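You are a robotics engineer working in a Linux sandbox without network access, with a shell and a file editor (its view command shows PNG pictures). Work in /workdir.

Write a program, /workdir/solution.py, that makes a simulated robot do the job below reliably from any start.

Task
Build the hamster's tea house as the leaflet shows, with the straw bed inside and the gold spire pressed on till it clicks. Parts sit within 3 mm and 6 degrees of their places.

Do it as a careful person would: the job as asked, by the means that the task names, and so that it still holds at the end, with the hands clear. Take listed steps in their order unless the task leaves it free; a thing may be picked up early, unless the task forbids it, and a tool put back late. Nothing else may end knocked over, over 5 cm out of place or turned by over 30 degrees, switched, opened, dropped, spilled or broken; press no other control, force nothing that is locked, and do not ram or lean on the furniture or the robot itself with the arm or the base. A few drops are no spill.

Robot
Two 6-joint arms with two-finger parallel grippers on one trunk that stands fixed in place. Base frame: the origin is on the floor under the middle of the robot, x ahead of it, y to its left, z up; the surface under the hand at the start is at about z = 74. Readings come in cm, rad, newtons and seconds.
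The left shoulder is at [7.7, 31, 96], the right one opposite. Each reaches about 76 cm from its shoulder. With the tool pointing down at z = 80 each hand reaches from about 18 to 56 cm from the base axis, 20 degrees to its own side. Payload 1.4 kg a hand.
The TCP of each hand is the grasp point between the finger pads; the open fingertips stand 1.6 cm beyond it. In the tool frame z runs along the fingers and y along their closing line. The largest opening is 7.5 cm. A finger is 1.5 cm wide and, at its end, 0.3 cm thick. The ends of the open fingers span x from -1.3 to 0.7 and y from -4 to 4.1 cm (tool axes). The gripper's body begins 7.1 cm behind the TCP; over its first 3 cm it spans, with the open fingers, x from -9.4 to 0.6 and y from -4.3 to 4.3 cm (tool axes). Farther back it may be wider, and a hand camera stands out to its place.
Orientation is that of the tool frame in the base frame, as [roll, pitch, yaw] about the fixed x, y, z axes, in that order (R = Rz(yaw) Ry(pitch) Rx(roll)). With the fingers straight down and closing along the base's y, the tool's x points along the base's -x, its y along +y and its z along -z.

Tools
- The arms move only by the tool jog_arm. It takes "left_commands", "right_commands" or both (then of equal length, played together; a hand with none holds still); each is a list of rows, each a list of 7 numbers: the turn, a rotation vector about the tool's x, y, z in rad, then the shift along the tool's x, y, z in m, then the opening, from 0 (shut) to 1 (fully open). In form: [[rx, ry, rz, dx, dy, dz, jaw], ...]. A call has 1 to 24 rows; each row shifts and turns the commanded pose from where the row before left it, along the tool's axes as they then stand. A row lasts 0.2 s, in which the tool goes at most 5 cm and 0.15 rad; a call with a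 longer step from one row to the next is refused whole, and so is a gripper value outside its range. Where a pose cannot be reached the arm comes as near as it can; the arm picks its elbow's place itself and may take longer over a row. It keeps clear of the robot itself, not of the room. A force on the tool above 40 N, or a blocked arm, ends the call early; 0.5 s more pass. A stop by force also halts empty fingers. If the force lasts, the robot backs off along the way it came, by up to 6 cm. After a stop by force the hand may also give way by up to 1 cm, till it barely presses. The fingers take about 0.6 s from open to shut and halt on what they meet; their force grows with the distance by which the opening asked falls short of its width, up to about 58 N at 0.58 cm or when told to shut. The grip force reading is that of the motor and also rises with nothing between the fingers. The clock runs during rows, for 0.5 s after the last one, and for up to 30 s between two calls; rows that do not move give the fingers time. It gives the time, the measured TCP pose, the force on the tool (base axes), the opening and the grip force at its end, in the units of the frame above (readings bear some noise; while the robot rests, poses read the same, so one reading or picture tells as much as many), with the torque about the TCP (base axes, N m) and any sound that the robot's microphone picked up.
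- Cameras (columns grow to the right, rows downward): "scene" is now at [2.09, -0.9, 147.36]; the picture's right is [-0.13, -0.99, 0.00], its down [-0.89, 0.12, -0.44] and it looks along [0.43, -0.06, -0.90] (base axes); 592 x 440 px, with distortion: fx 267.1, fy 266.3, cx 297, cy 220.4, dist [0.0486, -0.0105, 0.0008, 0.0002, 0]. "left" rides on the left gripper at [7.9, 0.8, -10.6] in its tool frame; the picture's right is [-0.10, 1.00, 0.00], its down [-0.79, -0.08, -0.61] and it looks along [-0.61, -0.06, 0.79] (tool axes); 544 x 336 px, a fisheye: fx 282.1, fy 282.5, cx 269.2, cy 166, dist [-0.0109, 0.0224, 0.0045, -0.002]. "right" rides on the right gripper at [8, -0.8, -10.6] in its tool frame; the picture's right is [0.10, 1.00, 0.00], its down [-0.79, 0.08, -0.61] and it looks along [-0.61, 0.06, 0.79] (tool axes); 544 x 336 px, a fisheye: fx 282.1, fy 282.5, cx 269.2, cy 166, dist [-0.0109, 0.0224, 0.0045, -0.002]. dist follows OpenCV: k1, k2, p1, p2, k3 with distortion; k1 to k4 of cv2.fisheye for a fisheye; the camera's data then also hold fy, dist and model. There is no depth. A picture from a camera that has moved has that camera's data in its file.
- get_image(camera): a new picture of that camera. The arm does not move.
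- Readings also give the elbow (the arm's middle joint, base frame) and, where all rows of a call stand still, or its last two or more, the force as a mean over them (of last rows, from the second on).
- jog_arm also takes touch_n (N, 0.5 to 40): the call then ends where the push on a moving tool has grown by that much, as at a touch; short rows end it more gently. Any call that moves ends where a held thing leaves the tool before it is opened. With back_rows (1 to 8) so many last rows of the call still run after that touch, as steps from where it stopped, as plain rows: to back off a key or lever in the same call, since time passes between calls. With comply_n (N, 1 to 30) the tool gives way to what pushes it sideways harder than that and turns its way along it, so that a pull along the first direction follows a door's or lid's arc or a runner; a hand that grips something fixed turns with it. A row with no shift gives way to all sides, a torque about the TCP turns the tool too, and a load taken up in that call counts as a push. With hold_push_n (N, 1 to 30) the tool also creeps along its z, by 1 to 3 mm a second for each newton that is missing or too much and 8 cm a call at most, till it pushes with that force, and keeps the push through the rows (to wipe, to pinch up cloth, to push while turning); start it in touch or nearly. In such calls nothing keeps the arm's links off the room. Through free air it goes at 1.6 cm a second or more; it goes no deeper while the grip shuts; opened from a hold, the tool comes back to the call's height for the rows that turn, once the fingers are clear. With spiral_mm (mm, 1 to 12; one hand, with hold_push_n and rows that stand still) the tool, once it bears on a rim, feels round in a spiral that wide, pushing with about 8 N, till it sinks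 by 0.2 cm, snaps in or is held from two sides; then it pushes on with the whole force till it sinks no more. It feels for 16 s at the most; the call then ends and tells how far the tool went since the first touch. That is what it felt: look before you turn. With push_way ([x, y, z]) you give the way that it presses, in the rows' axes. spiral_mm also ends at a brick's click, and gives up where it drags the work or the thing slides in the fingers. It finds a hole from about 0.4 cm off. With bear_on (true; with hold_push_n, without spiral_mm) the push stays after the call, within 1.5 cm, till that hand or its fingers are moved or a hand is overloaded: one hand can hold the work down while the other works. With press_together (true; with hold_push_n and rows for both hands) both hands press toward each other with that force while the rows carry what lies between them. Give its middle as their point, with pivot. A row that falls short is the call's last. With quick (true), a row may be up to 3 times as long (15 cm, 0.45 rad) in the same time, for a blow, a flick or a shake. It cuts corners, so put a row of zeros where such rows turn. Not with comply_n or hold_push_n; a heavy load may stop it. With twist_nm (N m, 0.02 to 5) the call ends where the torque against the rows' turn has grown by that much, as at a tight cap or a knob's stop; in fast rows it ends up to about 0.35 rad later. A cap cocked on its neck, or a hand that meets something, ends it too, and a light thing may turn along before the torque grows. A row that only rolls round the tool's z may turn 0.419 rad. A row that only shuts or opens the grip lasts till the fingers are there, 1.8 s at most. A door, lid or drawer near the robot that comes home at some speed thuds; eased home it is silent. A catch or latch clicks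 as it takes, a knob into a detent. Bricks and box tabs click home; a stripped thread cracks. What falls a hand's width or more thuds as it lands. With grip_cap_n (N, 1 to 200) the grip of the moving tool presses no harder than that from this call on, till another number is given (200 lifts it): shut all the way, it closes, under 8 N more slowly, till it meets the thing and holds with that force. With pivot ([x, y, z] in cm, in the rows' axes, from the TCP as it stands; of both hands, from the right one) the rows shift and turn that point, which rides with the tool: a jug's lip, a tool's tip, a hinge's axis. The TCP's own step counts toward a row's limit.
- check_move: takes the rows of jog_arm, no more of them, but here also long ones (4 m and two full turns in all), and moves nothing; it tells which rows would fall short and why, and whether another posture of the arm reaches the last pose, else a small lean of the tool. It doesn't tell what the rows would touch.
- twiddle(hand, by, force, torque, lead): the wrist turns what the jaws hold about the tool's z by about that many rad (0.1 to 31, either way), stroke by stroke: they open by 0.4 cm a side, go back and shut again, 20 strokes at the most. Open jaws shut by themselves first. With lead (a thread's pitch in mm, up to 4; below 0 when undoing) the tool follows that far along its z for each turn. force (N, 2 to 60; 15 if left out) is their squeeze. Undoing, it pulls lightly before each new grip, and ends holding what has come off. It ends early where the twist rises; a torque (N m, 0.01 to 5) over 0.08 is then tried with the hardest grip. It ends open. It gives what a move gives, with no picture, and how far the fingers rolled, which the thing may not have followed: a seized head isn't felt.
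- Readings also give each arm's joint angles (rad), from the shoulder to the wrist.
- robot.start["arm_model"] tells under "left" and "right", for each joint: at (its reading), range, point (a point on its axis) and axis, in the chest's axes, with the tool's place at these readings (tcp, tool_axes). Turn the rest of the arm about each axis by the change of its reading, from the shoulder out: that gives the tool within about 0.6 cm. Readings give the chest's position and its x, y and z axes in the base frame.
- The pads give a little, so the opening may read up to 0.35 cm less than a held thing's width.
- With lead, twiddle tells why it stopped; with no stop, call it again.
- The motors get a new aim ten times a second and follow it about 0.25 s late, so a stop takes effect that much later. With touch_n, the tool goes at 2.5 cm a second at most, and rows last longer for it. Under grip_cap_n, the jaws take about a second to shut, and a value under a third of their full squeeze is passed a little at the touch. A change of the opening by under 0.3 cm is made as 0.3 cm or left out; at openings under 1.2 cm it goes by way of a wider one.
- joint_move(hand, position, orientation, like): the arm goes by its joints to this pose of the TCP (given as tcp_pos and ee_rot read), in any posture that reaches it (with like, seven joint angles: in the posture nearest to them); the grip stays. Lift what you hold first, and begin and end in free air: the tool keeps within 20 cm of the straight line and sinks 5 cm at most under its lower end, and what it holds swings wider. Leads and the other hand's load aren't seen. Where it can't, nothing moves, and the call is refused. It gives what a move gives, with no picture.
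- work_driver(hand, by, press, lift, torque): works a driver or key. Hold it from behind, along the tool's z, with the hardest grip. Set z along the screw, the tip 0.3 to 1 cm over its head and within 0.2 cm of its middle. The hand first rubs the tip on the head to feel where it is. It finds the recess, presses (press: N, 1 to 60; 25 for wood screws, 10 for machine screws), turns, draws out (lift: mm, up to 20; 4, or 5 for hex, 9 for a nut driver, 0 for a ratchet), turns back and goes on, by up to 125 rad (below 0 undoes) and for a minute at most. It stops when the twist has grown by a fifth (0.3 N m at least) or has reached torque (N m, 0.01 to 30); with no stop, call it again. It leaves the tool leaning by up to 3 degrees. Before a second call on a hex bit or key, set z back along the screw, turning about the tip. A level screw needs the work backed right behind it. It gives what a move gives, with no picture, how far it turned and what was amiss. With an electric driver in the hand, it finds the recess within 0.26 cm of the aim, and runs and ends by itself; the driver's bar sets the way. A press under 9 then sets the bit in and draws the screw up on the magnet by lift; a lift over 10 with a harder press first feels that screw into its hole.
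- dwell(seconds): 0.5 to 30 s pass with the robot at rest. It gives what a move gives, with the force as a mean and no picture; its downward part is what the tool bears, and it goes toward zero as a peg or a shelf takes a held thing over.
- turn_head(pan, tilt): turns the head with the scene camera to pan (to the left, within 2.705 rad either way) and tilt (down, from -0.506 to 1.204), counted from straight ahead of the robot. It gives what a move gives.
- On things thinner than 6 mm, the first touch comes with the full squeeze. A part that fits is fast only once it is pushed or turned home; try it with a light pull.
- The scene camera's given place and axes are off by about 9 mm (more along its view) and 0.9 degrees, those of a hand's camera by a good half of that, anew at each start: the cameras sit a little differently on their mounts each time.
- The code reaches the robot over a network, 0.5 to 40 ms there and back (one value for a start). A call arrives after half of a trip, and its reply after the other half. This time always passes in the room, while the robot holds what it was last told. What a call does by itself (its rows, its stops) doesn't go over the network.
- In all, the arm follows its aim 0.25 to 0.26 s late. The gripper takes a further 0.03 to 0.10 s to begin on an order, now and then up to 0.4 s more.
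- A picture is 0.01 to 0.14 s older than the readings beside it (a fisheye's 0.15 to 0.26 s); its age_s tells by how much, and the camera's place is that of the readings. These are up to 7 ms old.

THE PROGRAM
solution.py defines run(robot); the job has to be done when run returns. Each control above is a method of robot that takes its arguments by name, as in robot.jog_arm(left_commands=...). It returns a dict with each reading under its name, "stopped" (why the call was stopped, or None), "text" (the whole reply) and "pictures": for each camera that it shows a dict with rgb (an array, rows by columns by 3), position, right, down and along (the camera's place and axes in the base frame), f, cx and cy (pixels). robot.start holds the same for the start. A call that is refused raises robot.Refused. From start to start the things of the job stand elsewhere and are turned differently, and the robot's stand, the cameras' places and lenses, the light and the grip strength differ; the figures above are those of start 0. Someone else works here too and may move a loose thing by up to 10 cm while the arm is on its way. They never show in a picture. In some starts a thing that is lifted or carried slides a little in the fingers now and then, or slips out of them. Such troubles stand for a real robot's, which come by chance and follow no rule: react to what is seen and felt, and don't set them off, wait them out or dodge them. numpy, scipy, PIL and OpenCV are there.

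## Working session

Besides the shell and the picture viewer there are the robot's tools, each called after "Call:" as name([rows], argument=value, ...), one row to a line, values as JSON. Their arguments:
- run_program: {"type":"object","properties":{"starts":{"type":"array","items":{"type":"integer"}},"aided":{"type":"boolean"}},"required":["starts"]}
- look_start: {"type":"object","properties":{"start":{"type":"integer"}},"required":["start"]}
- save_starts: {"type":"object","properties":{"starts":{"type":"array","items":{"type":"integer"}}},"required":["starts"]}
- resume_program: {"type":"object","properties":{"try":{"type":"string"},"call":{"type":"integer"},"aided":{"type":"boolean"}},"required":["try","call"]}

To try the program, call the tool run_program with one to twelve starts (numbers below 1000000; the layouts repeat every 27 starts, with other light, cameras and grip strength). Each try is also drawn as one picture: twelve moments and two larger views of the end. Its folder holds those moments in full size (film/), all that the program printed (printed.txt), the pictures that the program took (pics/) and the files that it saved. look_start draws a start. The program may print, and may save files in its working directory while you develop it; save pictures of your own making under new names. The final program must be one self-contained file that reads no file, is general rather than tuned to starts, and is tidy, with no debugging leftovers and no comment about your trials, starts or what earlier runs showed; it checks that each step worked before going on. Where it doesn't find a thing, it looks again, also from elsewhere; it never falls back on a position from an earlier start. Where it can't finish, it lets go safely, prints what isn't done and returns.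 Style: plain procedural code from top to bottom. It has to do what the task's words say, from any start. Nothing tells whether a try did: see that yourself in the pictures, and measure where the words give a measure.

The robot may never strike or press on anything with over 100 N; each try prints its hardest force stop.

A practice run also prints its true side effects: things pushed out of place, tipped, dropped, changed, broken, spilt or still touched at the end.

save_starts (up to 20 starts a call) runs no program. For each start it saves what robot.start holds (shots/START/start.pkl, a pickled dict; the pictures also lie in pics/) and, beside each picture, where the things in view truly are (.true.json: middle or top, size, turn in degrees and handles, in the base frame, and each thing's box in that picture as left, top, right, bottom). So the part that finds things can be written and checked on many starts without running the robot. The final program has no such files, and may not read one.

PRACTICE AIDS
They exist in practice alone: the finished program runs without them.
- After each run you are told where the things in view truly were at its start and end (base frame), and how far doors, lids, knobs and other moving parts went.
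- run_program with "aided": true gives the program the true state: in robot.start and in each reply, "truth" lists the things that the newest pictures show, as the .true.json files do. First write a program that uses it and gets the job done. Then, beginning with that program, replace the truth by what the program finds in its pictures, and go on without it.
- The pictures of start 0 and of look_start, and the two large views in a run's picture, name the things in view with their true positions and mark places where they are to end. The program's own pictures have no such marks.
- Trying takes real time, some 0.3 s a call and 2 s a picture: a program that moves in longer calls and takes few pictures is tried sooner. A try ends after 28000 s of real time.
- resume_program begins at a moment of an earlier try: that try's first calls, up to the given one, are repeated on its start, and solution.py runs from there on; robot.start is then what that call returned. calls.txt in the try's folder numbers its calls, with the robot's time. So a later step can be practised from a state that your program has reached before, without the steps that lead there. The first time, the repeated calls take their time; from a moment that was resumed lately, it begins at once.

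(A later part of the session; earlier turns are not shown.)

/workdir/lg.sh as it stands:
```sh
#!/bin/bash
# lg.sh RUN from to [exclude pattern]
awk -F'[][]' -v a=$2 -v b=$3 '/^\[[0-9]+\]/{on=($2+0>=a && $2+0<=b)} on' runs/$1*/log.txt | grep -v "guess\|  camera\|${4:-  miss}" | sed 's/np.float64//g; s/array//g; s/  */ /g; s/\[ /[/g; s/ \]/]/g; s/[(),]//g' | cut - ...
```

View /workdir/v/a.png

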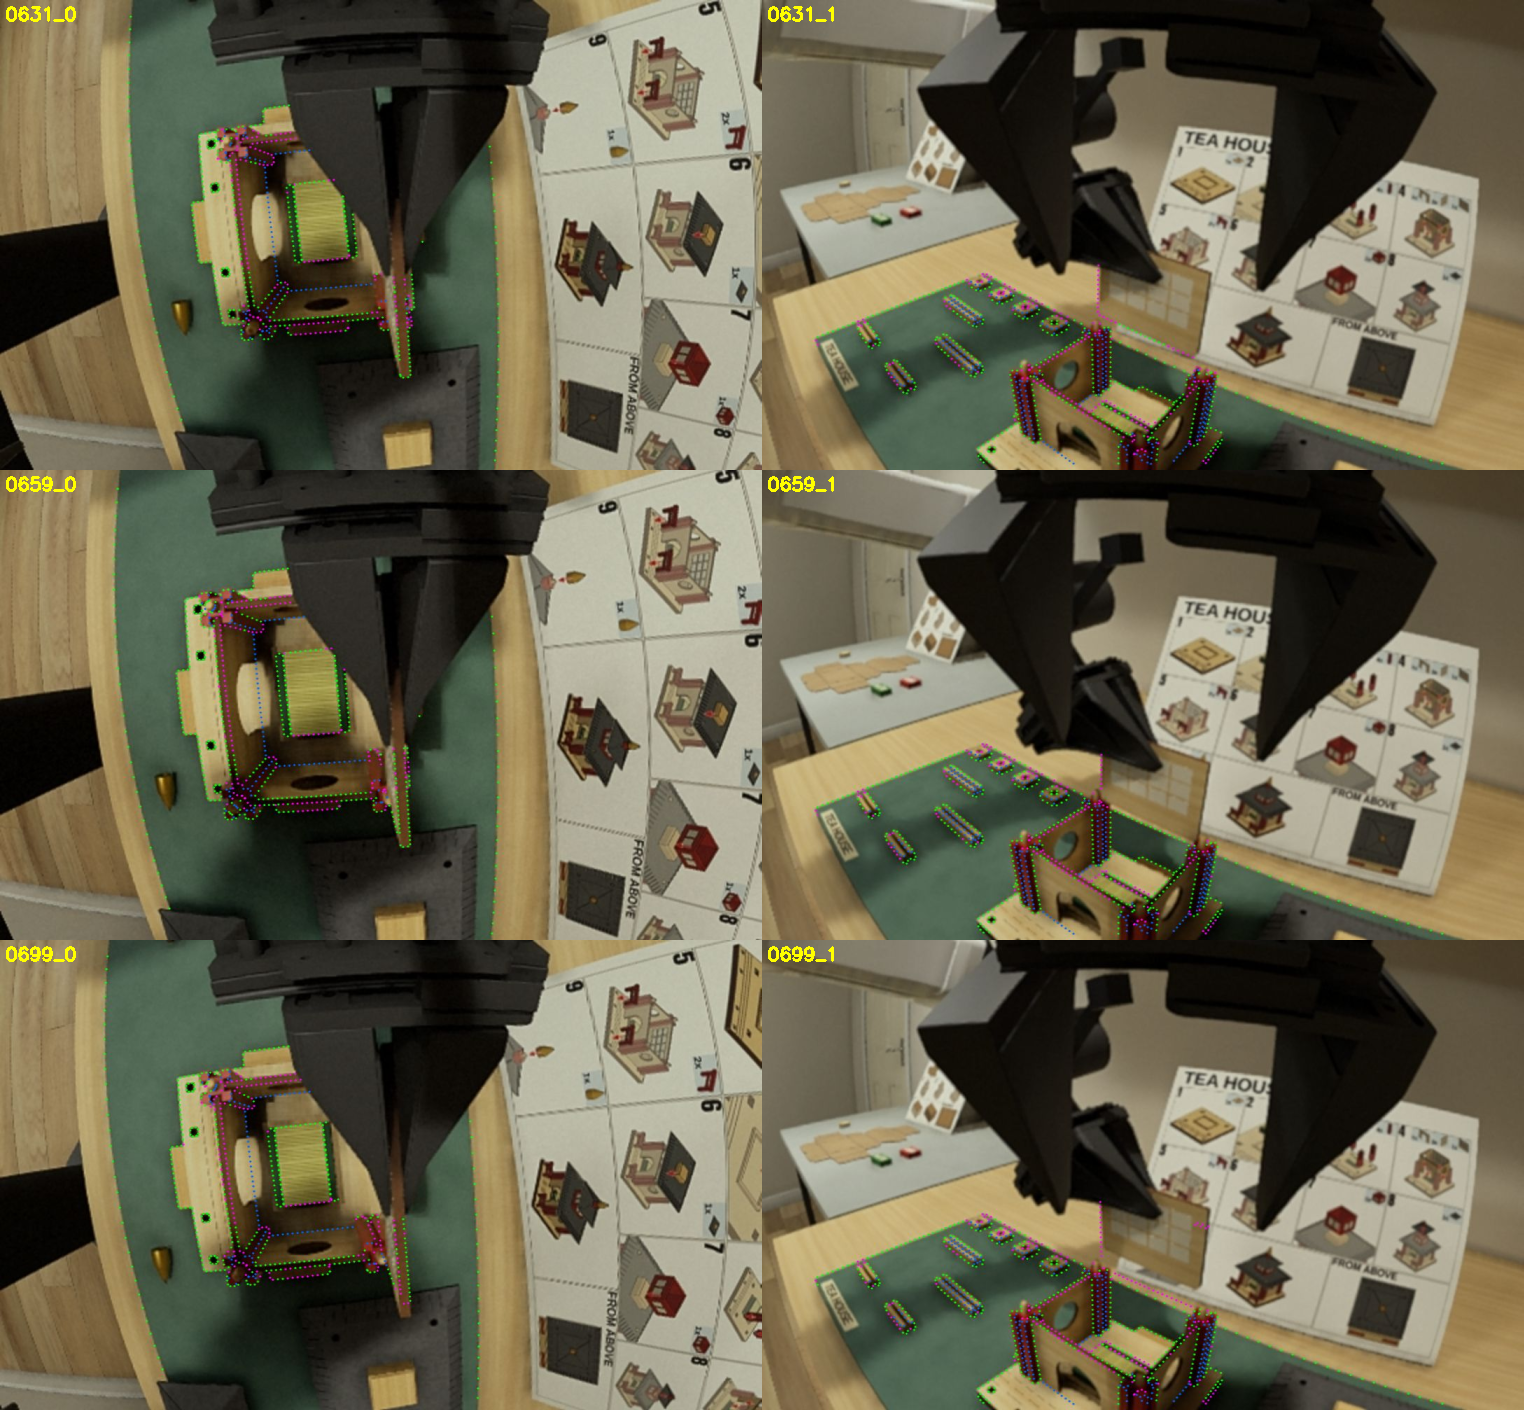

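```bash
cd /workdir; grep -n "=====" runs/032_start111/log.txt | tail -3; ./lg.sh 032_start111 890 1150 'miss \|widen\|follow\|  lower \|look ' 180
```

```text
1542:[837] ===== step 13 pointed roof robot t 1078.60 real 2044.93 cpu 137.78
1637:[893] ===== step 14 spire robot t 1149.70 real 2173.60 cpu 147.06
3041:[1746] ===== end robot t 2042.20 real 5114.45 cpu 249.73
[893] part pointed roof 0.69 [-0.03 0.03 0. -0.16 0.35 0.35] t [1.49 0.04 11.71] r [0.5 0.5 91.]
[893] placed 0.69 [0.03 -0.03 -0. 0.16 -0.35 -0.35]
[893] ===== step 14 spire robot t 1149.70 real 2173.60 cpu 147.06
[904] find spire 0.59 t [4.04 -31.98 0.73] r [116.7 20. -116.7]
[904] plan right 7.97 open 3.70 lean 37.51 t [2.45 -32.55 1.77] r [-24.2 140.8 8.2] to t [-7.52 -16.27 0.25] r [-26.2 7. 148.] 0 0
[909] part spire 0.88 [-0.03 -0.04 -0.01 0. 0.01 -1.64] t [4.02 -32.06 0.73] r [117.7 18.5 -117.7]
[912] part spire 0.79 [0.01 0.01 0. -0. -0.03 0.77] t [4.02 -32.03 0.73] r [117.2 19.2 -117.2]
[918] gap 1.39 force 31.30
[924] part spire 0.67 [0.03 0. -0.03 0.05 -0.71 0.07] t [-7.34 -16.45 2.33] r [-28.3 6.9 148.1]
[938] part spire 0.81 [0.43 -0.27 -0. -0.02 -0.02 -0.] t [-7.58 -16.29 0.] r [-0.5 0.2 149.9]
[938] find spire 0.79 t [-7.57 -16.29 0.] r [-0.5 0.2 150.3]
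[938] plan left 0.97 open 3.70 lean 30.42 t [-8.08 -16. 1.89] r [38.5 145.2 -10.5] to t [1.54 0.04 15.91] r [0.9 0.2 151.] 0.9 0
[944] part spire 0.87 [-0.01 -0.05 0.01 0.17 0.06 -0.67] t [-7.59 -16.34 0.01] r [-0.4 -0. 149.6]
[944] find spire 0.94 t [-7.6 -16.33 0.02] r [-0.3 -0.3 146.7]
[947] part spire 0.89 [-0.01 -0.01 0.01 -0.07 0.03 -0.69] t [-7.6 -16.34 0.03] r [-0.3 -0.2 146.]
[952] gap 1.35 force 56.10
[955] watch t [-8.26 -16.97 25.38] r [-65.8 114. 32.]
[961] part spire 0.46 [-0. -0.01 0.02 -0.13 -0.4 0.07] t [1.58 -0.24 18.59] r [0.5 0.2 151.3]
[961] line up False 0 [-0.07 0.28 -1.32 -0.22 -0.62 -0.35]
[966] part spire 0.46 [0.01 0. -0. 0.03 0.01 -0.02] t [1.48 0.03 17.3] r [0. -0.1 150.9]
[966] line up False 1 [0.04 0.01 -0.03 -0.36 -0.18 0.04]
[982] part spire 0.89 [-0.01 0. -0. 0.02 0.06 -0.01] t [1.5 0.06 16.04] r [1.7 -0.7 150.9]
[982] lowered 0.12 [-0. 0. -0.12 -0.77 -0.83 0.04]
[982] lowest 0.28 55.60
[983] press 4 -0.10 [0.06 0.02 0.1 -0.88 -1.03 0.15] F [3.0 -2.4 10.3] False
[984] press 6 -0.16 [0.11 0.06 0.16 -0.88 -1.03 0.15] F [0.2 -0.5 10.7] False
[985] press 8 -0.21 [0.13 0.09 0.21 -0.91 -1.08 0.26] F [3.5 -1.7 13.7] False
[986] press 10 -0.31 [0.17 0.09 0.31 -0.88 -1.23 0.32] F [0.4 -0.4 13.9] False
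[987] press 12 -0.38 [0.18 0.05 0.38 -0.94 -1.33 0.26] F [1.1 -1.2 16.8] False
[988] press 14 -0.44 [0.22 -0.05 0.44 -1.06 -1.45 0.18] F [-0.1 -0.6 18.7] False
[989] press 16 -0.64 [0.32 -0.13 0.64 -1.16 -1.72 0.2] F [0.7 -0.7 18.7] False
[990] press 18 -0.74 [0.38 -0.14 0.74 -1.28 -1.92 0.32] F [0.3 -0.3 20.9] False
[991] lowest 0.28 56.00
[992] press 4 -0.08 [0. 0.1 0.08 -0.59 -0.74 0.2] F [-0.7 0.0 6.3] False
[993] press 6 -0.16 [-0. 0.08 0.16 -0.65 -0.83 0.09] F [1.9 -1.6 10.8] False
[994] press 8 -0.23 [0.05 0.11 0.23 -0.68 -0.88 0.2] F [2.0 -1.1 12.8] False
[995] press 10 -0.29 [0.09 0.07 0.29 -0.78 -0.96 0.18] F [1.0 0.0 13.6] False
[996] press 12 -0.38 [0.14 0.09 0.38 -0.81 -1. 0.18] F [1.1 -1.6 17.0] False
[997] press 14 -0.44 [0.19 0.1 0.44 -0.77 -1.03 0.26] F [-0.7 1.9 16.8] False
[998] press 16 -0.52 [0.26 0.05 0.52 -0.88 -1.23 0.32] F [-0.4 0.8 19.1] False
[999] press 18 -0.79 [0.39 0.02 0.79 -1.08 -1.57 0.43] F [1.3 -0.8 21.0] False
[1005] part spire 0.43 [0.08 0. -0.06 0.01 -0.04 -0.] t [1.52 0.02 17.99] r [0.1 0.1 151.]
[1005] line up False 0 [-0.01 0.02 -0.72 -0.26 -0.25 -0.01]
[1011] part spire 0.63 [-0.02 -0. 0.01 -0. -0.06 -0.] t [1.57 0.09 17.1] r [-0.5 -0.1 151.1]
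[1011] line up False 1 [-0.05 -0.04 0.17 -0.28 0.17 -0.11]
[1021] part spire 0.89 [-0.03 -0. 0.02 -0.01 -0.05 0.] t [1.51 0.08 16.01] r [0.8 -0.8 151.]
[1021] lowered 0.09 [-0.02 -0.02 -0.09 -0.66 -0.16 -0.06]
[1021] lowest 0.26 55.60
[1022] press 4 -0.14 [0.04 -0.02 0.14 -0.8 -0.41 -0.06] F [1.7 -0.1 7.9] False
[1023] press 6 -0.21 [0.02 -0.04 0.21 -0.8 -0.41 -0.06] F [2.8 -1.0 11.6] False
[1024] press 8 -0.28 [0.09 -0.03 0.28 -0.83 -0.46 -0.06] F [-3.2 1.7 10.1] False
[1025] press 10 -0.35 [0.16 0.01 0.35 -0.9 -0.68 0.08] F [-0.7 0.4 13.4] False
[1026] press 12 -0.42 [0.19 0.03 0.42 -0.96 -0.78 0.2] F [0.5 -1.4 16.5] False
[1027] press 14 -0.50 [0.29 0.01 0.5 -1. -0.96 0.22] F [-0.9 1.5 16.0] False
[1028] press 16 -0.64 [0.39 -0.02 0.64 -1.11 -1.15 0.22] F [0.3 -0.3 19.4] False
[1029] press 18 -0.81 [0.49 -0.04 0.81 -1.26 -1.39 0.28] F [1.4 -1.0 21.5] False
[1030] lowest 0.26 56.30
[1031] press 4 -0.14 [0.04 0.05 0.14 -0.56 -0.09 -0.03] F [1.8 -1.2 8.1] False
[1032] press 6 -0.23 [0.01 0.04 0.23 -0.51 -0.12 -0.01] F [2.2 -2.3 12.3] False
[1033] press 8 -0.31 [0.06 0.06 0.31 -0.57 -0.22 -0.01] F [-2.3 1.4 9.7] False
[1034] press 10 -0.34 [0.13 0.07 0.34 -0.63 -0.32 0.11] F [0.1 -0.2 13.9] False
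[1035] press 12 -0.45 [0.2 0.04 0.45 -0.71 -0.46 0.11] F [-1.1 1.2 15.6] False
[1036] press 14 -0.51 [0.24 0.03 0.51 -0.8 -0.61 0.11] F [-0.3 -0.2 16.9] False
[1037] press 16 -0.66 [0.35 -0.03 0.66 -0.91 -0.81 0.22] F [-0.7 1.1 19.4] False
[1038] press 18 -0.81 [0.43 -0.04 0.81 -1. -0.95 0.34] F [-0.1 -0.9 21.0] False
[1044] part spire 0.43 [0.03 -0.01 -0.02 -0.04 -0.24 0.02] t [1.54 0.03 17.93] r [-0.5 -0.3 151.]
[1044] line up False 0 [0.05 0.06 -0.66 -0.43 0.19 -0.06]
[1049] part spire 0.59 [0.02 0. 0.01 0.02 0.02 -0.01] t [1.55 0.07 17.16] r [-0.5 -0.3 151.8]
[1049] line up False 1 [0.03 0.02 0.11 -0.37 0.19 -0.86]
[1057] part spire 0.85 [-0.05 -0. -0.01 -0.04 -0.05 0.02] t [1.51 0.06 16.01] r [1. -1. 151.8]
[1057] lowered 0.09 [-0.02 0. -0.09 -0.82 -0.24 -0.81]
[1057] lowest 0.25 56.10
[1058] press 4 -0.12 [0.08 -0.03 0.12 -0.94 -0.57 -0.73] F [2.4 -2.2 7.6] False
[1059] press 6 -0.20 [0.08 -0.05 0.2 -0.92 -0.64 -0.81] F [0.9 -0.7 9.4] False
[1060] press 8 -0.28 [0.1 -0.03 0.28 -0.98 -0.74 -0.81] F [2.5 -2.3 12.8] False
[1061] press 10 -0.35 [0.15 -0.07 0.35 -1.03 -0.84 -0.69] F [-0.7 1.4 13.0] False
[1062] press 12 -0.42 [0.29 -0.01 0.42 -1.17 -1.09 -0.58] F [-1.2 0.7 15.5] False
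[1063] press 14 -0.48 [0.34 0.01 0.48 -1.23 -1.19 -0.47] F [0.1 0.1 17.3] False
[1064] press 16 -0.58 [0.39 0.02 0.58 -1.29 -1.28 -0.41] F [0.0 0.4 20.1] False
[1065] press 18 -0.80 [0.47 -0.11 0.8 -1.46 -1.58 -0.46] F [-0.7 -0.2 21.5] False
[1066] lowest 0.25 55.90
[1067] press 4 -0.14 [0.09 0.08 0.14 -0.88 -0.34 -0.75] F [-0.2 0.6 7.0] False
[1068] press 6 -0.22 [0.09 0.05 0.22 -0.84 -0.5 -0.69] F [3.0 -1.6 11.5] False
[1069] press 8 -0.29 [0.08 0.04 0.29 -0.78 -0.4 -0.69] F [2.9 -1.9 13.1] False
[1070] press 10 -0.36 [0.14 0.04 0.36 -0.89 -0.59 -0.69] F [-0.8 0.4 14.3] False
[1071] press 12 -0.44 [0.18 0.02 0.44 -0.92 -0.64 -0.69] F [-0.1 -0.6 16.5] False
[1072] press 14 -0.55 [0.29 -0.01 0.55 -1.03 -0.84 -0.58] F [1.5 -0.9 20.3] False
[1073] press 16 -0.68 [0.4 -0.05 0.68 -1.13 -1.11 -0.44] F [-1.0 0.9 20.2] False
[1074] press 18 -0.83 [0.47 -0.06 0.83 -1.29 -1.28 -0.47] F [-0.3 -0.5 20.8] False
[1080] part spire 0.54 [0.03 -0. -0. 0.1 -0.29 -0.06] t [1.48 0.04 17.87] r [0. -0.4 151.8]
[1080] line up False 0 [-0.04 -0.04 -0.6 -0.57 -0.15 -0.81]
[1085] part spire 0.52 [-0.01 0. 0.01 0.03 -0.02 -0.01] t [1.39 -0.07 17.43] r [-0.3 0.4 151.6]
[1085] line up False 1 [0.05 0.08 -0.16 0.05 -0.08 -0.61]
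[1095] part spire 0.78 [-0.03 0. 0.01 -0. -0.05 0.] t [1.44 -0.06 16.02] r [1.6 -0.5 151.]
[1095] lowered 0.10 [0.06 0.12 -0.1 -0.58 -0.77 -0.05]
[1095] lowest 0.26 56.40
[1096] press 4 -0.08 [0.18 0.12 0.08 -0.81 -1.16 0.06] F [1.3 -0.4 6.2] False
[1097] press 6 -0.18 [0.23 0.14 0.18 -0.87 -1.26 0.06] F [-4.4 2.9 7.8] False
[1098] press 8 -0.23 [0.26 0.16 0.23 -0.85 -1.33 0.14] F [-0.7 1.0 10.9] False
[1099] press 10 -0.30 [0.3 0.18 0.3 -0.91 -1.43 0.14] F [2.2 -0.8 13.4] False
[1100] press 12 -0.38 [0.31 0.19 0.38 -0.91 -1.43 0.14] F [1.6 -0.6 17.7] False
[1101] press 14 -0.46 [0.4 0.12 0.46 -1.01 -1.7 0.17] F [-1.2 1.4 17.0] False
[1102] press 16 -0.54 [0.45 0.11 0.54 -1.02 -1.83 0.19] F [0.0 0.4 18.7] False
[1103] press 18 -0.77 [0.55 0.02 0.77 -1.26 -2.15 0.28] F [0.2 -0.1 22.0] False
[1104] lowest 0.26 55.60
[1105] press 4 -0.09 [0.08 0.07 0.09 -0.55 -0.92 -0.] F [0.0 -0.5 6.9] False
[1106] press 6 -0.17 [0.09 0.03 0.17 -0.56 -1.04 -0.09] F [2.1 -1.0 10.8] False
[1107] press 8 -0.26 [0.09 0.05 0.26 -0.56 -1.04 -0.09] F [3.0 -1.6 14.3] False
[1108] press 10 -0.31 [0.14 0.1 0.31 -0.66 -1.11 -0.] F [2.0 -1.2 17.0] False
[1109] press 12 -0.39 [0.26 0.07 0.39 -0.81 -1.36 0.11] F [-2.1 0.8 14.8] False
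[1110] press 14 -0.47 [0.29 0.04 0.47 -0.82 -1.48 0.08] F [-0.4 0.8 17.4] False
[1111] press 16 -0.68 [0.43 0. 0.68 -1.06 -1.8 0.05] F [0.4 -0.8 20.0] False
[1112] press 18 -0.77 [0.51 0.03 0.77 -1.12 -1.9 0.22] F [-1.2 -0.3 21.1] False
[1118] part spire 0.46 [0.06 0. -0.04 0.1 -0.07 -0.05] t [1.48 0.01 17.87] r [1.2 0. 151.]
[1118] line up False 0 [0.03 0.11 -0.6 -0.48 -1.02 -0.09]
[1128] part spire 0.52 [0.01 -0. 0. -0. 0.01 0.] t [1.48 0.17 17.3] r [-0.4 0. 151.3]
[1128] line up False 1 [0.04 -0.05 -0.03 -0.2 0.09 -0.3]
[1145] part spire 0.88 [-0.05 0. 0. -0.01 -0.05 0.] t [1.44 0.06 16.03] r [1.3 -0.4 151.1]
[1145] lowered 0.11 [0.05 0. -0.11 -0.48 -0.59 -0.17]
[1145] lowest 0.24 56.00
[1146] press 4 -0.10 [0.16 0.06 0.1 -0.62 -0.84 -0.06] F [0.7 -1.1 6.7] False
[1147] press 6 -0.21 [0.17 0.04 0.21 -0.59 -0.99 -0.] F [-1.9 1.2 9.7] False
[1148] press 8 -0.26 [0.19 0.03 0.26 -0.59 -0.99 -0.] F [1.8 -1.0 11.5] False
[1149] press 10 -0.31 [0.25 0.08 0.31 -0.79 -1.13 0.06] F [0.3 0.2 13.1] False
[1150] press 12 -0.40 [0.37 0.1 0.4 -0.88 -1.28 0.11] F [0.2 0.0 14.8] False
```

```bash
cd /workdir; for d in runs/032*; do echo "$d: $(grep -c 'press 4 ' $d/log.txt) presses"; grep "press .*True" $d/log.txt | cut -c1-150; done; ./lg.sh 032_start111 1560 1746 'miss \|widen\|follow\|  lower \|look \|press [468] \|press 1[024] ' 150 | tail -60;  ./lg.sh 032_start78 850 903 'miss \|widen\|follow\|  lower \|look ' 150
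```

```text
runs/032_start110: 0 presses
runs/032_start111: 30 presses
[1736]   press 22 -0.95 [ 0.73 -0.11  0.95 -0.68 -1.53  0.45] F [-1.4, 1.5, 25.2] True
runs/032_start113: 11 presses
[1231]   press 22 -0.85 [ 0.46  0.32  0.85  2.65 -2.34 -0.17] F [-0.7, -0.7, 25.0] True
runs/032_start115: 2 presses
[947]   press 24 -1.14 [ 0.49 -0.26  1.14 -1.47 -2.67  0.45] F [0.6, -0.5, 26.7] True
runs/032_start117: 1 presses
[1106]   press 18 -0.81 [ 0.25  0.02  0.81  0.08 -0.97 -0.19] F [0.6, 0.6, 21.9] True
runs/032_start119: 1 presses
[994]   press 20 -0.66 [ 0.39  0.32  0.66  1.44 -2.21 -0.24] F [-2.0, -2.1, 21.7] True
runs/032_start120: 1 presses
[1045]   press 20 -0.50 [ 0.31  0.14  0.5   0.6  -0.91 -0.38] F [0.1, -0.7, 23.6] True
runs/032_start121: 1 presses
[1048]   press 20 -0.73 [ 0.38 -0.19  0.73 -0.74 -1.5  -0.01] F [2.2, -0.8, 24.1] True
runs/032_start122: 1 presses
[929]   press 16 -0.37 [ 0.13  0.    0.37 -1.14 -1.3   0.08] F [-0.4, 0.3, 18.9] True
runs/032_start126: 1 presses
[1020]   press 22 -0.85 [ 0.4   0.19  0.85  0.19 -0.53 -0.17] F [-1.7, -1.3, 25.7] True
runs/032_start129: 1 presses
[1058]   press 10 -0.36 [ 0.18 -0.01  0.36 -0.38 -0.72  0.43] F [1.6, -0.3, 14.9] True
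runs/032_start78: 1 presses
[893]   press 22 -0.98 [ 0.35  0.06  0.98  1.1  -1.38 -0.38] F [-0.2, -1.3, 24.8] True
[1563] press 16 -0.62 [0.35 -0.11 0.62 -0.82 -1.48 0.31] F [-0.5 -1.2 21.4] False
[1564] press 18 -0.75 [0.43 -0.16 0.75 -0.96 -1.72 0.31] F [0.9 -0.4 22.5] False
[1565] lowest 0.53 55.50
[1572] press 16 -0.52 [0.31 -0.09 0.52 -0.58 -1.29 0.3] F [-3.6 1.7 17.5] False
[1573] press 18 -0.57 [0.33 -0.08 0.57 -0.71 -1.41 0.33] F [-4.7 2.5 19.1] False
[1574] press 20 -0.79 [0.45 -0.16 0.79 -0.87 -1.78 0.36] F [-3.0 1.7 21.8] False
[1580] part spire 0.69 [-0.04 -0.01 0.03 -0.03 -1.07 -0.01] t [1.59 -0.03 17.79] r [-0.1 0.8 150.2]
[1580] line up False 0 [0.08 -0.03 -0.56 0.08 0.08 0.04]
[1584] part spire 0.58 [-0.01 0. 0.02 -0. -0.15 0.] t [1.71 -0.11 17.29] r [-0. 0.8 150.2]
[1584] line up False 1 [-0.04 0.05 -0.06 0.01 0. 0.03]
[1596] part spire 0.67 [0.01 0. 0.01 -0.06 -0.06 0.03] t [1.62 -0.03 15.96] r [1.5 -0.1 150.2]
[1596] lowered 0.08 [-0.04 0.02 -0.08 -0.56 -0.4 0.01]
[1596] lowest 0.58 55.60
[1603] press 16 -0.67 [0.29 -0.1 0.67 -0.91 -0.99 0.12] F [1.6 0.0 19.7] False
[1604] press 18 -0.73 [0.35 -0.09 0.73 -0.94 -1.24 0.23] F [-2.0 1.2 20.0] False
[1605] press 20 -0.86 [0.42 -0.1 0.86 -1.06 -1.23 0.18] F [0.6 -0.9 24.6] False
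[1606] lowest 0.56 56.30
[1613] press 16 -0.54 [0.26 -0.02 0.54 -0.84 -0.96 0.15] F [-1.7 0.3 19.3] False
[1614] press 18 -0.77 [0.4 -0.11 0.77 -1.04 -1.3 0.2] F [-0.2 -1.1 22.0] False
[1620] part spire 0.68 [0.01 0.02 -0.03 -0. -0.88 0.] t [1.54 0.03 17.58] r [0.2 0.2 150.2]
[1620] TROUBLE the spire does not go in
[1623] part spire 0.50 [0.48 0.04 -0.46 0.47 2.94 -0.13] t [0.88 0.44 20.03] r [4.1 -0.1 150.1]
[1625] watch t [-11.17 -12.7 28.67] r [-53.5 129.2 20.5]
[1630] part spire 0.33 [0.19 -0. -0.09 0.06 1.05 -0.03] t [1.14 0.02 18.64] r [2.6 -0.5 150.7]
[1630] line up False 0 [0.43 -0.02 -1.39 -1.29 -1.66 0.1]
[1637] part spire 0.34 [-0.06 0.01 -0.02 0.11 0.16 0.01] t [1.62 -0.02 17.17] r [0.9 0.3 150.7]
[1637] line up False 1 [-0.04 0.02 0.07 -0.38 -0.64 0.18]
[1658] part spire 0.39 [-0. 0. -0.01 0.01 0.01 0.] t [1.7 -0.06 16.13] r [0. 0.7 150.6]
[1658] lowered 0.24 [-0.15 0.08 -0.24 0.35 0.4 0.21]
[1658] lowest 0.29 56.00
[1665] press 16 -0.48 [0.15 0.04 0.48 0.23 -0.12 0.47] F [0.0 -0.2 19.3] False
[1666] press 18 -0.65 [0.22 -0.04 0.65 0.15 -0.26 0.41] F [-1.2 0.6 21.5] False
[1667] press 20 -0.70 [0.21 -0.02 0.7 0.15 -0.26 0.41] F [0.1 0.1 23.3] False
[1668] press 22 -0.84 [0.26 0.02 0.84 0.18 -0.41 0.52] F [0.8 -0.2 25.5] False
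[1669] lowest 0.29 56.20
[1676] press 16 -0.48 [0.15 0.15 0.48 0.67 0.42 0.58] F [0.1 -0.3 19.5] False
[1677] press 18 -0.65 [0.24 0.11 0.65 0.46 0.28 0.47] F [1.5 -1.3 21.9] False
[1678] press 20 -0.73 [0.27 0.15 0.73 0.49 0.12 0.64] F [0.2 -0.1 24.3] False
[1679] press 22 -0.88 [0.31 0.13 0.88 0.29 -0.02 0.58] F [0.8 0.2 25.2] False
[1685] part spire 0.37 [-0.46 -0.02 0.33 -0.04 -2.65 -0.15] t [2.34 -0.46 17.4] r [-5. 2.2 150.8]
[1685] line up False 0 [-0.76 0.46 -0.16 2.06 3.21 -0.02]
[1689] part spire 0.55 [0. -0. 0.01 -0. -0.1 -0.] t [1.46 -0.01 17.08] r [0.2 0.9 150.6]
[1689] line up False 1 [0.12 0.01 0.17 0.14 -0.24 0.22]
[1694] part spire 0.64 [-0.01 -0. 0.01 -0.02 -0.12 0.] t [1.63 -0.03 17.11] r [-0.5 0.7 150.8]
[1694] line up False 2 [-0.06 0.03 0.13 0.11 0.26 0.06]
[1715] part spire 0.77 [-0.03 0. 0.01 0.01 -0.05 -0.01] t [1.46 0.03 16.15] r [1.2 0.3 150.8]
[1715] lowered 0.25 [0.09 -0.01 -0.25 -0.1 -0.36 0.01]
[1715] lowest 0.40 55.60
[1722] press 16 -0.47 [0.48 -0.08 0.47 -0.39 -0.97 0.21] F [0.5 0.1 20.0] False
[1723] press 18 -0.64 [0.62 -0.14 0.64 -0.61 -1.31 0.32] F [-0.4 0.5 20.9] False
[1724] press 20 -0.71 [0.67 -0.1 0.71 -0.62 -1.44 0.45] F [-1.4 1.2 22.7] False
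[1725] press 22 -0.89 [0.67 -0.15 0.89 -0.65 -1.62 0.36] F [-1.4 0.6 24.2] False
[1726] lowest 0.40 55.80
[1733] press 16 -0.43 [0.5 -0.09 0.43 -0.22 -0.88 0.25] F [-0.9 -0.5 19.7] False
[1734] press 18 -0.63 [0.62 -0.15 0.63 -0.47 -1.19 0.34] F [-0.8 1.0 20.8] False
[1735] press 20 -0.72 [0.67 -0.12 0.72 -0.52 -1.29 0.34] F [-0.4 0.5 22.4] False
[1736] press 22 -0.95 [0.73 -0.11 0.95 -0.68 -1.53 0.45] F [-1.4 1.5 25.2] True
[1743] part spire 0.83 [-0.01 -0.04 -0.04 0.44 -0.63 0.04] t [1.54 -0.02 15.85] r [-0. -0.5 150.9]
[1743] placed 0.83 [0.01 0.04 0.04 -0.44 0.63 -0.04]
[1746] ===== end robot t 2042.20 real 5114.45 cpu 249.73
[851] watch t [-10. 12.32 29.2] r [53.2 128.5 -20.8]
[856] part spire 0.73 [-0.04 0.01 0.05 0.02 -0.84 -0.01] t [1.53 0.21 19.29] r [0.5 -1.4 29.3]
[856] line up False 0 [0.01 -0.14 -1.98 -0.55 0.85 -0.21]
[862] part spire 0.48 [0.01 -0. 0. -0.01 0.02 0.] t [1.48 0.22 17.51] r [0.3 -0.1 29.3]
[862] line up False 1 [0.05 -0.15 -0.2 -0.02 -0.32 -0.22]
[868] part spire 0.65 [0.02 -0. 0.01 -0.03 0.1 0.01] t [1.64 -0.09 17.13] r [-0.9 0.2 29.]
[868] line up False 2 [-0.11 0.16 0.18 1.22 -0.29 0.05]
[873] part spire 0.62 [0.01 0. -0.01 0.03 0.1 -0.01] t [1.52 0.14 17.21] r [-0.2 0.4 29.2]
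[873] line up False 3 [0.02 -0.07 0.1 0.57 -0.64 -0.16]
[883] part spire 0.76 [-0.01 -0. -0.01 0.02 -0.01 -0.01] t [1.5 0.09 15.96] r [-0.3 0.6 29.2]
[883] lowered 0.00 [0. -0.04 -0. 0.33 -0.19 -0.15]
[883] lowest 0.45 51.00
[884] press 4 -0.11 [0.05 -0.02 0.11 0.46 -0.38 -0.15] F [1.9 1.2 9.2] False
[885] press 6 -0.16 [0.08 -0.06 0.16 0.49 -0.43 -0.26] F [-0.9 -1.4 10.5] False
[886] press 8 -0.18 [0.11 -0.08 0.18 0.49 -0.43 -0.26] F [0.2 0.8 13.6] False
[887] press 10 -0.22 [0.16 -0.11 0.22 0.55 -0.52 -0.32] F [2.2 0.6 16.0] False
[888] press 12 -0.25 [0.19 -0.14 0.25 0.49 -0.43 -0.32] F [2.6 1.5 18.4] False
[889] press 14 -0.29 [0.24 -0.16 0.29 0.55 -0.52 -0.43] F [2.6 0.7 19.6] False
[890] press 16 -0.37 [0.27 -0.14 0.37 0.58 -0.57 -0.43] F [1.8 0.3 21.1] False
[891] press 18 -0.44 [0.28 -0.05 0.44 0.75 -0.73 -0.31] F [0.0 -0.3 21.6] False
[892] press 20 -0.54 [0.34 0.02 0.54 0.82 -0.95 -0.38] F [-0.1 0.6 23.4] False
[893] press 22 -0.98 [0.35 0.06 0.98 1.1 -1.38 -0.38] F [-0.2 -1.3 24.8] True
[900] part spire 0.85 [-0.02 -0.04 0.05 -0.03 -0.62 -0.02] t [1.48 0.01 16.01] r [-0.2 -0.3 29.]
[900] placed 0.85 [0.02 0.04 -0.05 0.03 0.62 0.02]
[903] ===== end robot t 1217.60 real 2227.57 cpu 150.28
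```

```bash
cd /workdir; ./lg.sh 032_start113 840 1242 'miss \|widen\|follow\|  lower \|look \|press [468] \|press 1[024] \|line up' 150
```

```text
[845] part pointed roof 0.81 [0.05 0.01 -0.01 0.31 -0.07 -0.03] t [1.54 0.04 11.71] r [0.2 -0.3 90.]
[845] placed 0.81 [-0.05 -0.01 0.01 -0.31 0.07 0.03]
[845] ===== step 14 spire robot t 1090.60 real 1965.85 cpu 132.34
[856] find spire 0.83 t [-11.29 -42.29 -0.97] r [-8.5 89.7 8.4]
[856] plan right 7.72 open 2.70 lean 22.50 t [-9.92 -42.03 0.23] r [14.7 -156.9 3.] to t [-8.48 15.73 0.25] r [-5.2 19.6 29.7] 0 0
[861] part spire 0.00 [0. 0. 0. 0. 0. 0.] t [-11.29 -42.29 -0.97] r [-8.5 89.7 8.4]
[861] find spire 0.49 t [-2.09 -8.58 0.74] r [11.9 89.4 -11.9]
[872] find spire 0.26 t [0.8 -8.34 0.73] r [127. 0.5 -127.1]
[872] TROUBLE there is no way to grip the spire
[874] find spire 0.49 t [-18.34 -48.04 -0.96] r [-80.5 61.3 80.5]
[879] find spire 0.88 t [-18.34 -48.59 -0.97] r [-76.9 64.1 76.9]
[889] find spire 0.87 t [-18.71 -48.94 -0.64] r [-87.1 78.5 63.6]
[889] plan right 23.39 open 3.70 lean 47.71 t [-18.9 -47.13 -0.04] r [93.1 103.3 -41.1] to t [4. -32.55 0.25] r [-15.7 15.7 89.] 0 0
[895] part spire 0.87 [0.3 0.5 -0. -0.15 -0.02 -0.57] t [-18.43 -48.44 -0.64] r [-86.8 79. 63.1]
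[898] part spire 0.57 [0.07 0.09 -0. -0.03 -0. 0.07] t [-18.36 -48.35 -0.64] r [-86.9 79. 63.2]
[903] gap 1.40 force 31.60
[908] part spire 0.77 [0.04 -0.01 -0.05 -0. -0.54 -0.06] t [4.33 -32.5 2.28] r [-17.4 17. 89.3]
[921] part spire 0.79 [0.02 -0.57 0. -0.03 0. -0.] t [3.99 -32.63 0.01] r [-0.4 0.4 90.]
[921] find spire 0.78 t [3.98 -32.63 0.01] r [-0.4 0.4 89.8]
[921] plan right 0.99 open 3.70 lean 29.53 t [3.98 -33.19 1.91] r [-110.5 110.8 29.1] to t [1.54 0.02 15.91] r [0.3 -0.1 30.] 0.9 0
[927] part spire 0.87 [0. -0.05 0. -0.03 -0.17 0.36] t [3.99 -32.68 0.01] r [-0.5 0.3 90.2]
[927] find spire 0.92 t [3.99 -32.69 0.02] r [-0.6 0.2 90.5]
[930] part spire 0.86 [0.01 -0.01 0. -0.03 0.17 1.03] t [4. -32.7 0.02] r [-0.5 0.4 91.5]
[934] gap 1.36 force 58.70
[937] watch t [-7.56 16.03 25.81] r [65.6 113.7 -32.2]
[943] part spire 0.88 [-0.09 -0. 0.06 0.07 -0.56 -0.02] t [1.79 -0.04 19.05] r [0.1 -1.1 30.]
[949] part spire 0.82 [-0. -0. 0. 0.01 -0.1 -0.01] t [1.7 -0.01 17.43] r [0.2 -0.6 29.3]
[955] part spire 0.78 [0. 0. -0. 0.02 -0.06 -0.01] t [1.38 0.15 17.37] r [0.9 0.1 29.8]
[961] part spire 0.81 [-0. 0. 0.01 0. -0.06 -0.] t [1.53 0.02 17.38] r [0.4 -0.3 29.5]
[976] part spire 0.85 [0.01 0. 0.01 -0. 0.01 -0.] t [1.55 0.01 16.03] r [-0.2 0.3 29.4]
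[976] lowered 0.11 [-0.02 0.01 -0.11 0.31 -0.24 0.3]
[976] lowest 0.40 58.00
[983] press 16 -0.44 [0.31 0.21 0.44 1.12 -0.95 0.02] F [0.0 -0.1 20.1] False
[984] press 18 -0.59 [0.42 0.23 0.59 1.35 -1.15 0.01] F [-0.8 -0.5 20.7] False
[985] press 20 -0.64 [0.43 0.26 0.64 1.49 -1.2 0.] F [-0.2 0.0 23.2] False
[986] press 22 -1.19 [0.51 0.33 1.19 1.91 -1.61 -0.1] F [-0.6 -1.1 23.5] False
[987] lowest 0.40 57.70
[994] press 16 -0.57 [0.37 0.23 0.57 0.89 -0.75 0.03] F [0.7 0.0 20.2] False
[995] press 18 -0.61 [0.41 0.23 0.61 0.9 -0.75 -0.09] F [1.2 0.6 23.0] False
[996] press 20 -0.81 [0.38 0.23 0.81 1.21 -0.9 0.01] F [-3.1 -3.0 21.7] False
[1002] part spire 0.88 [-0.03 0. 0. -0.06 -0.05 0.03] t [1.66 0.1 17.81] r [0.3 -0.3 29.4]
[1009] part spire 0.75 [0.01 -0. -0.02 0. -0.07 0.] t [1.54 0.07 17.15] r [0.6 -0.3 29.5]
[1025] part spire 0.88 [0. 0. 0.02 0. 0.03 -0.01] t [1.57 -0.01 16.04] r [-0.5 0.3 29.3]
[1025] lowered 0.12 [-0.04 0.03 -0.12 0.63 -0.14 0.42]
[1025] lowest 0.41 57.90
[1032] press 16 -0.56 [0.33 0.35 0.56 1.63 -1.08 0.27] F [1.6 0.9 20.4] False
[1033] press 18 -0.60 [0.31 0.41 0.6 1.7 -1.1 0.24] F [-0.3 0.8 22.4] False
[1034] press 20 -0.68 [0.31 0.42 0.68 1.78 -1.13 0.26] F [-1.4 -1.5 22.4] False
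[1035] press 22 -0.96 [0.35 0.48 0.96 2.01 -1.32 0.2] F [1.8 1.9 25.9] False
[1036] lowest 0.41 58.00
[1043] press 16 -0.48 [0.2 0.35 0.48 1.31 -0.81 0.26] F [-0.7 0.0 19.7] False
[1044] press 18 -0.52 [0.16 0.38 0.52 1.42 -0.81 0.31] F [-3.0 -1.9 20.0] False
[1045] press 20 -0.65 [0.24 0.45 0.65 1.62 -0.95 0.36] F [-0.6 -0.7 23.2] False
[1046] press 22 -1.09 [0.29 0.52 1.09 2.01 -1.32 0.31] F [-0.6 0.3 24.9] False
[1052] part spire 0.85 [-0.02 -0. -0.01 0.01 -0.28 0.] t [1.57 0.01 17.67] r [-0.2 -0.2 29.2]
[1062] part spire 0.85 [0. -0. -0. 0. -0.01 0.] t [1.71 0.06 17.46] r [0. -0.6 29.1]
[1081] part spire 0.88 [0.02 0. -0. 0. -0. -0.] t [1.59 0.1 16.] r [-0.1 0.9 29.3]
[1081] lowered 0.08 [-0.06 -0.08 -0.08 0.4 -0.8 0.37]
[1081] lowest 0.40 57.70
[1088] press 16 -0.46 [0.35 0.09 0.46 1.33 -1.52 0.08] F [-0.4 0.3 19.4] False
[1089] press 18 -0.63 [0.41 0.19 0.63 1.59 -1.76 0.01] F [-1.0 -1.7 20.5] False
[1090] press 20 -0.70 [0.42 0.2 0.7 1.62 -1.81 0.01] F [1.0 0.8 24.2] False
[1091] press 22 -1.15 [0.46 0.26 1.15 2.01 -2.18 0.02] F [-0.1 -1.2 23.6] False
[1092] lowest 0.40 58.60
[1099] press 16 -0.54 [0.34 0.13 0.54 1.11 -1.32 0.03] F [0.0 -0.7 20.5] False
[1100] press 18 -0.65 [0.39 0.17 0.65 1.16 -1.42 0.03] F [0.7 0.9 22.4] False
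[1101] press 20 -0.70 [0.45 0.15 0.7 1.28 -1.41 -0.04] F [1.1 -0.9 23.8] False
[1102] press 22 -1.05 [0.46 0.2 1.05 1.56 -1.71 0.01] F [1.7 0.7 25.9] False
[1108] part spire 0.85 [-0. -0. -0.03 -0.04 -0.27 0.03] t [1.64 0.15 17.93] r [0.4 0.1 29.4]
[1114] part spire 0.77 [0. 0. 0. 0.01 -0.09 -0.01] t [1.42 0.07 17.26] r [0.9 -0.7 30.1]
[1127] part spire 0.85 [0.01 0. 0.01 0.01 -0. -0.] t [1.52 -0.03 16.02] r [-0.4 0.1 29.8]
[1127] lowered 0.11 [0. 0.05 -0.11 0.44 0.07 -0.1]
[1127] lowest 0.39 58.00
[1134] press 16 -0.38 [0.19 0.27 0.38 1.18 -0.49 -0.27] F [-3.4 -2.6 19.3] False
[1135] press 18 -0.59 [0.27 0.43 0.59 1.46 -0.78 -0.22] F [-0.7 -0.9 20.8] False
[1136] press 20 -0.64 [0.27 0.46 0.64 1.55 -0.73 -0.17] F [-1.1 -0.1 23.0] False
[1137] press 22 -0.94 [0.37 0.42 0.94 1.76 -1. -0.21] F [1.4 2.3 26.8] False
[1138] lowest 0.39 57.80
[1145] press 16 -0.44 [0.21 0.25 0.44 1.06 -0.49 -0.26] F [-1.0 -0.9 19.2] False
[1146] press 18 -0.60 [0.27 0.36 0.6 1.23 -0.59 -0.21] F [1.1 1.2 21.5] False
[1147] press 20 -0.68 [0.29 0.37 0.68 1.41 -0.68 -0.28] F [-1.6 -1.0 22.2] False
[1148] press 22 -1.07 [0.36 0.4 1.07 1.68 -1.05 -0.37] F [-0.6 0.2 24.8] False
[1154] part spire 0.85 [-0.02 0. 0.01 -0. -0.27 0.01] t [1.7 0.16 17.81] r [-0. -0.6 29.8]
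[1160] part spire 0.87 [0.01 -0. -0.01 -0. -0.03 0.] t [1.58 0.09 17.38] r [0.3 -1. 29.8]
[1174] part spire 0.88 [0.02 -0. -0. -0.01 0.07 0.01] t [1.54 0.05 16.02] r [-0.2 -0. 29.8]
[1174] lowered 0.10 [-0.01 -0.03 -0.1 0.19 0.09 -0.13]
[1174] lowest 0.39 57.90
[1181] press 16 -0.52 [0.24 0.32 0.52 0.98 -0.57 -0.25] F [-0.1 0.2 20.0] False
[1182] press 18 -0.64 [0.33 0.34 0.64 1.04 -0.66 -0.36] F [0.8 1.6 21.8] False
[1183] press 20 -0.83 [0.32 0.38 0.83 1.36 -0.81 -0.32] F [-3.1 -2.7 22.5] False
[1184] lowest 0.39 58.20
[1191] press 16 -0.41 [0.21 0.13 0.41 0.66 -0.3 -0.43] F [-1.1 -1.9 18.2] False
[1192] press 18 -0.60 [0.28 0.23 0.6 0.98 -0.44 -0.45] F [-1.7 -1.8 21.6] False
[1193] press 20 -0.68 [0.33 0.31 0.68 1.13 -0.61 -0.42] F [1.8 0.9 23.9] False
[1194] press 22 -1.03 [0.37 0.32 1.03 1.42 -0.91 -0.49] F [0.3 1.5 25.4] False
[1200] part spire 0.85 [-0.01 -0. -0.02 0.01 -0.43 0.01] t [1.56 0.05 17.68] r [0.3 -1. 29.8]
[1206] part spire 0.79 [0. -0. 0. 0. -0.09 -0.] t [1.43 0.07 17.07] r [0.3 -0.1 29.6]
[1210] part spire 0.77 [0. -0. -0.01 0.01 -0.03 -0.] t [1.53 -0.02 17.35] r [0.1 -0.5 29.4]
[1221] part spire 0.84 [0.02 0. -0.01 0. 0.08 -0.] t [1.53 0. 16.06] r [-0.5 0.7 29.6]
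[1221] lowered 0.14 [-0.01 0.02 -0.14 0.67 -0.53 0.1]
[1221] lowest 0.37 57.50
[1228] press 16 -0.35 [0.3 0.14 0.35 1.94 -1.63 -0.05] F [-4.2 -3.6 18.2] False
[1229] press 18 -0.41 [0.32 0.18 0.41 2.13 -1.85 -0.14] F [-3.2 -2.2 19.6] False
[1230] press 20 -0.62 [0.44 0.29 0.62 2.42 -2.14 -0.21] F [-2.3 -0.8 22.0] False
[1231] press 22 -0.85 [0.46 0.32 0.85 2.65 -2.34 -0.17] F [-0.7 -0.7 25.0] True
[1238] part spire 0.86 [0.01 -0. -0.02 0.34 -0.27 0.01] t [1.54 0.02 15.9] r [0.3 -0.3 29.7]
[1238] placed 0.86 [-0.01 0. 0.02 -0.34 0.27 -0.01]
[1242] ===== end robot t 1569.80 real 3221.15 cpu 183.20
```

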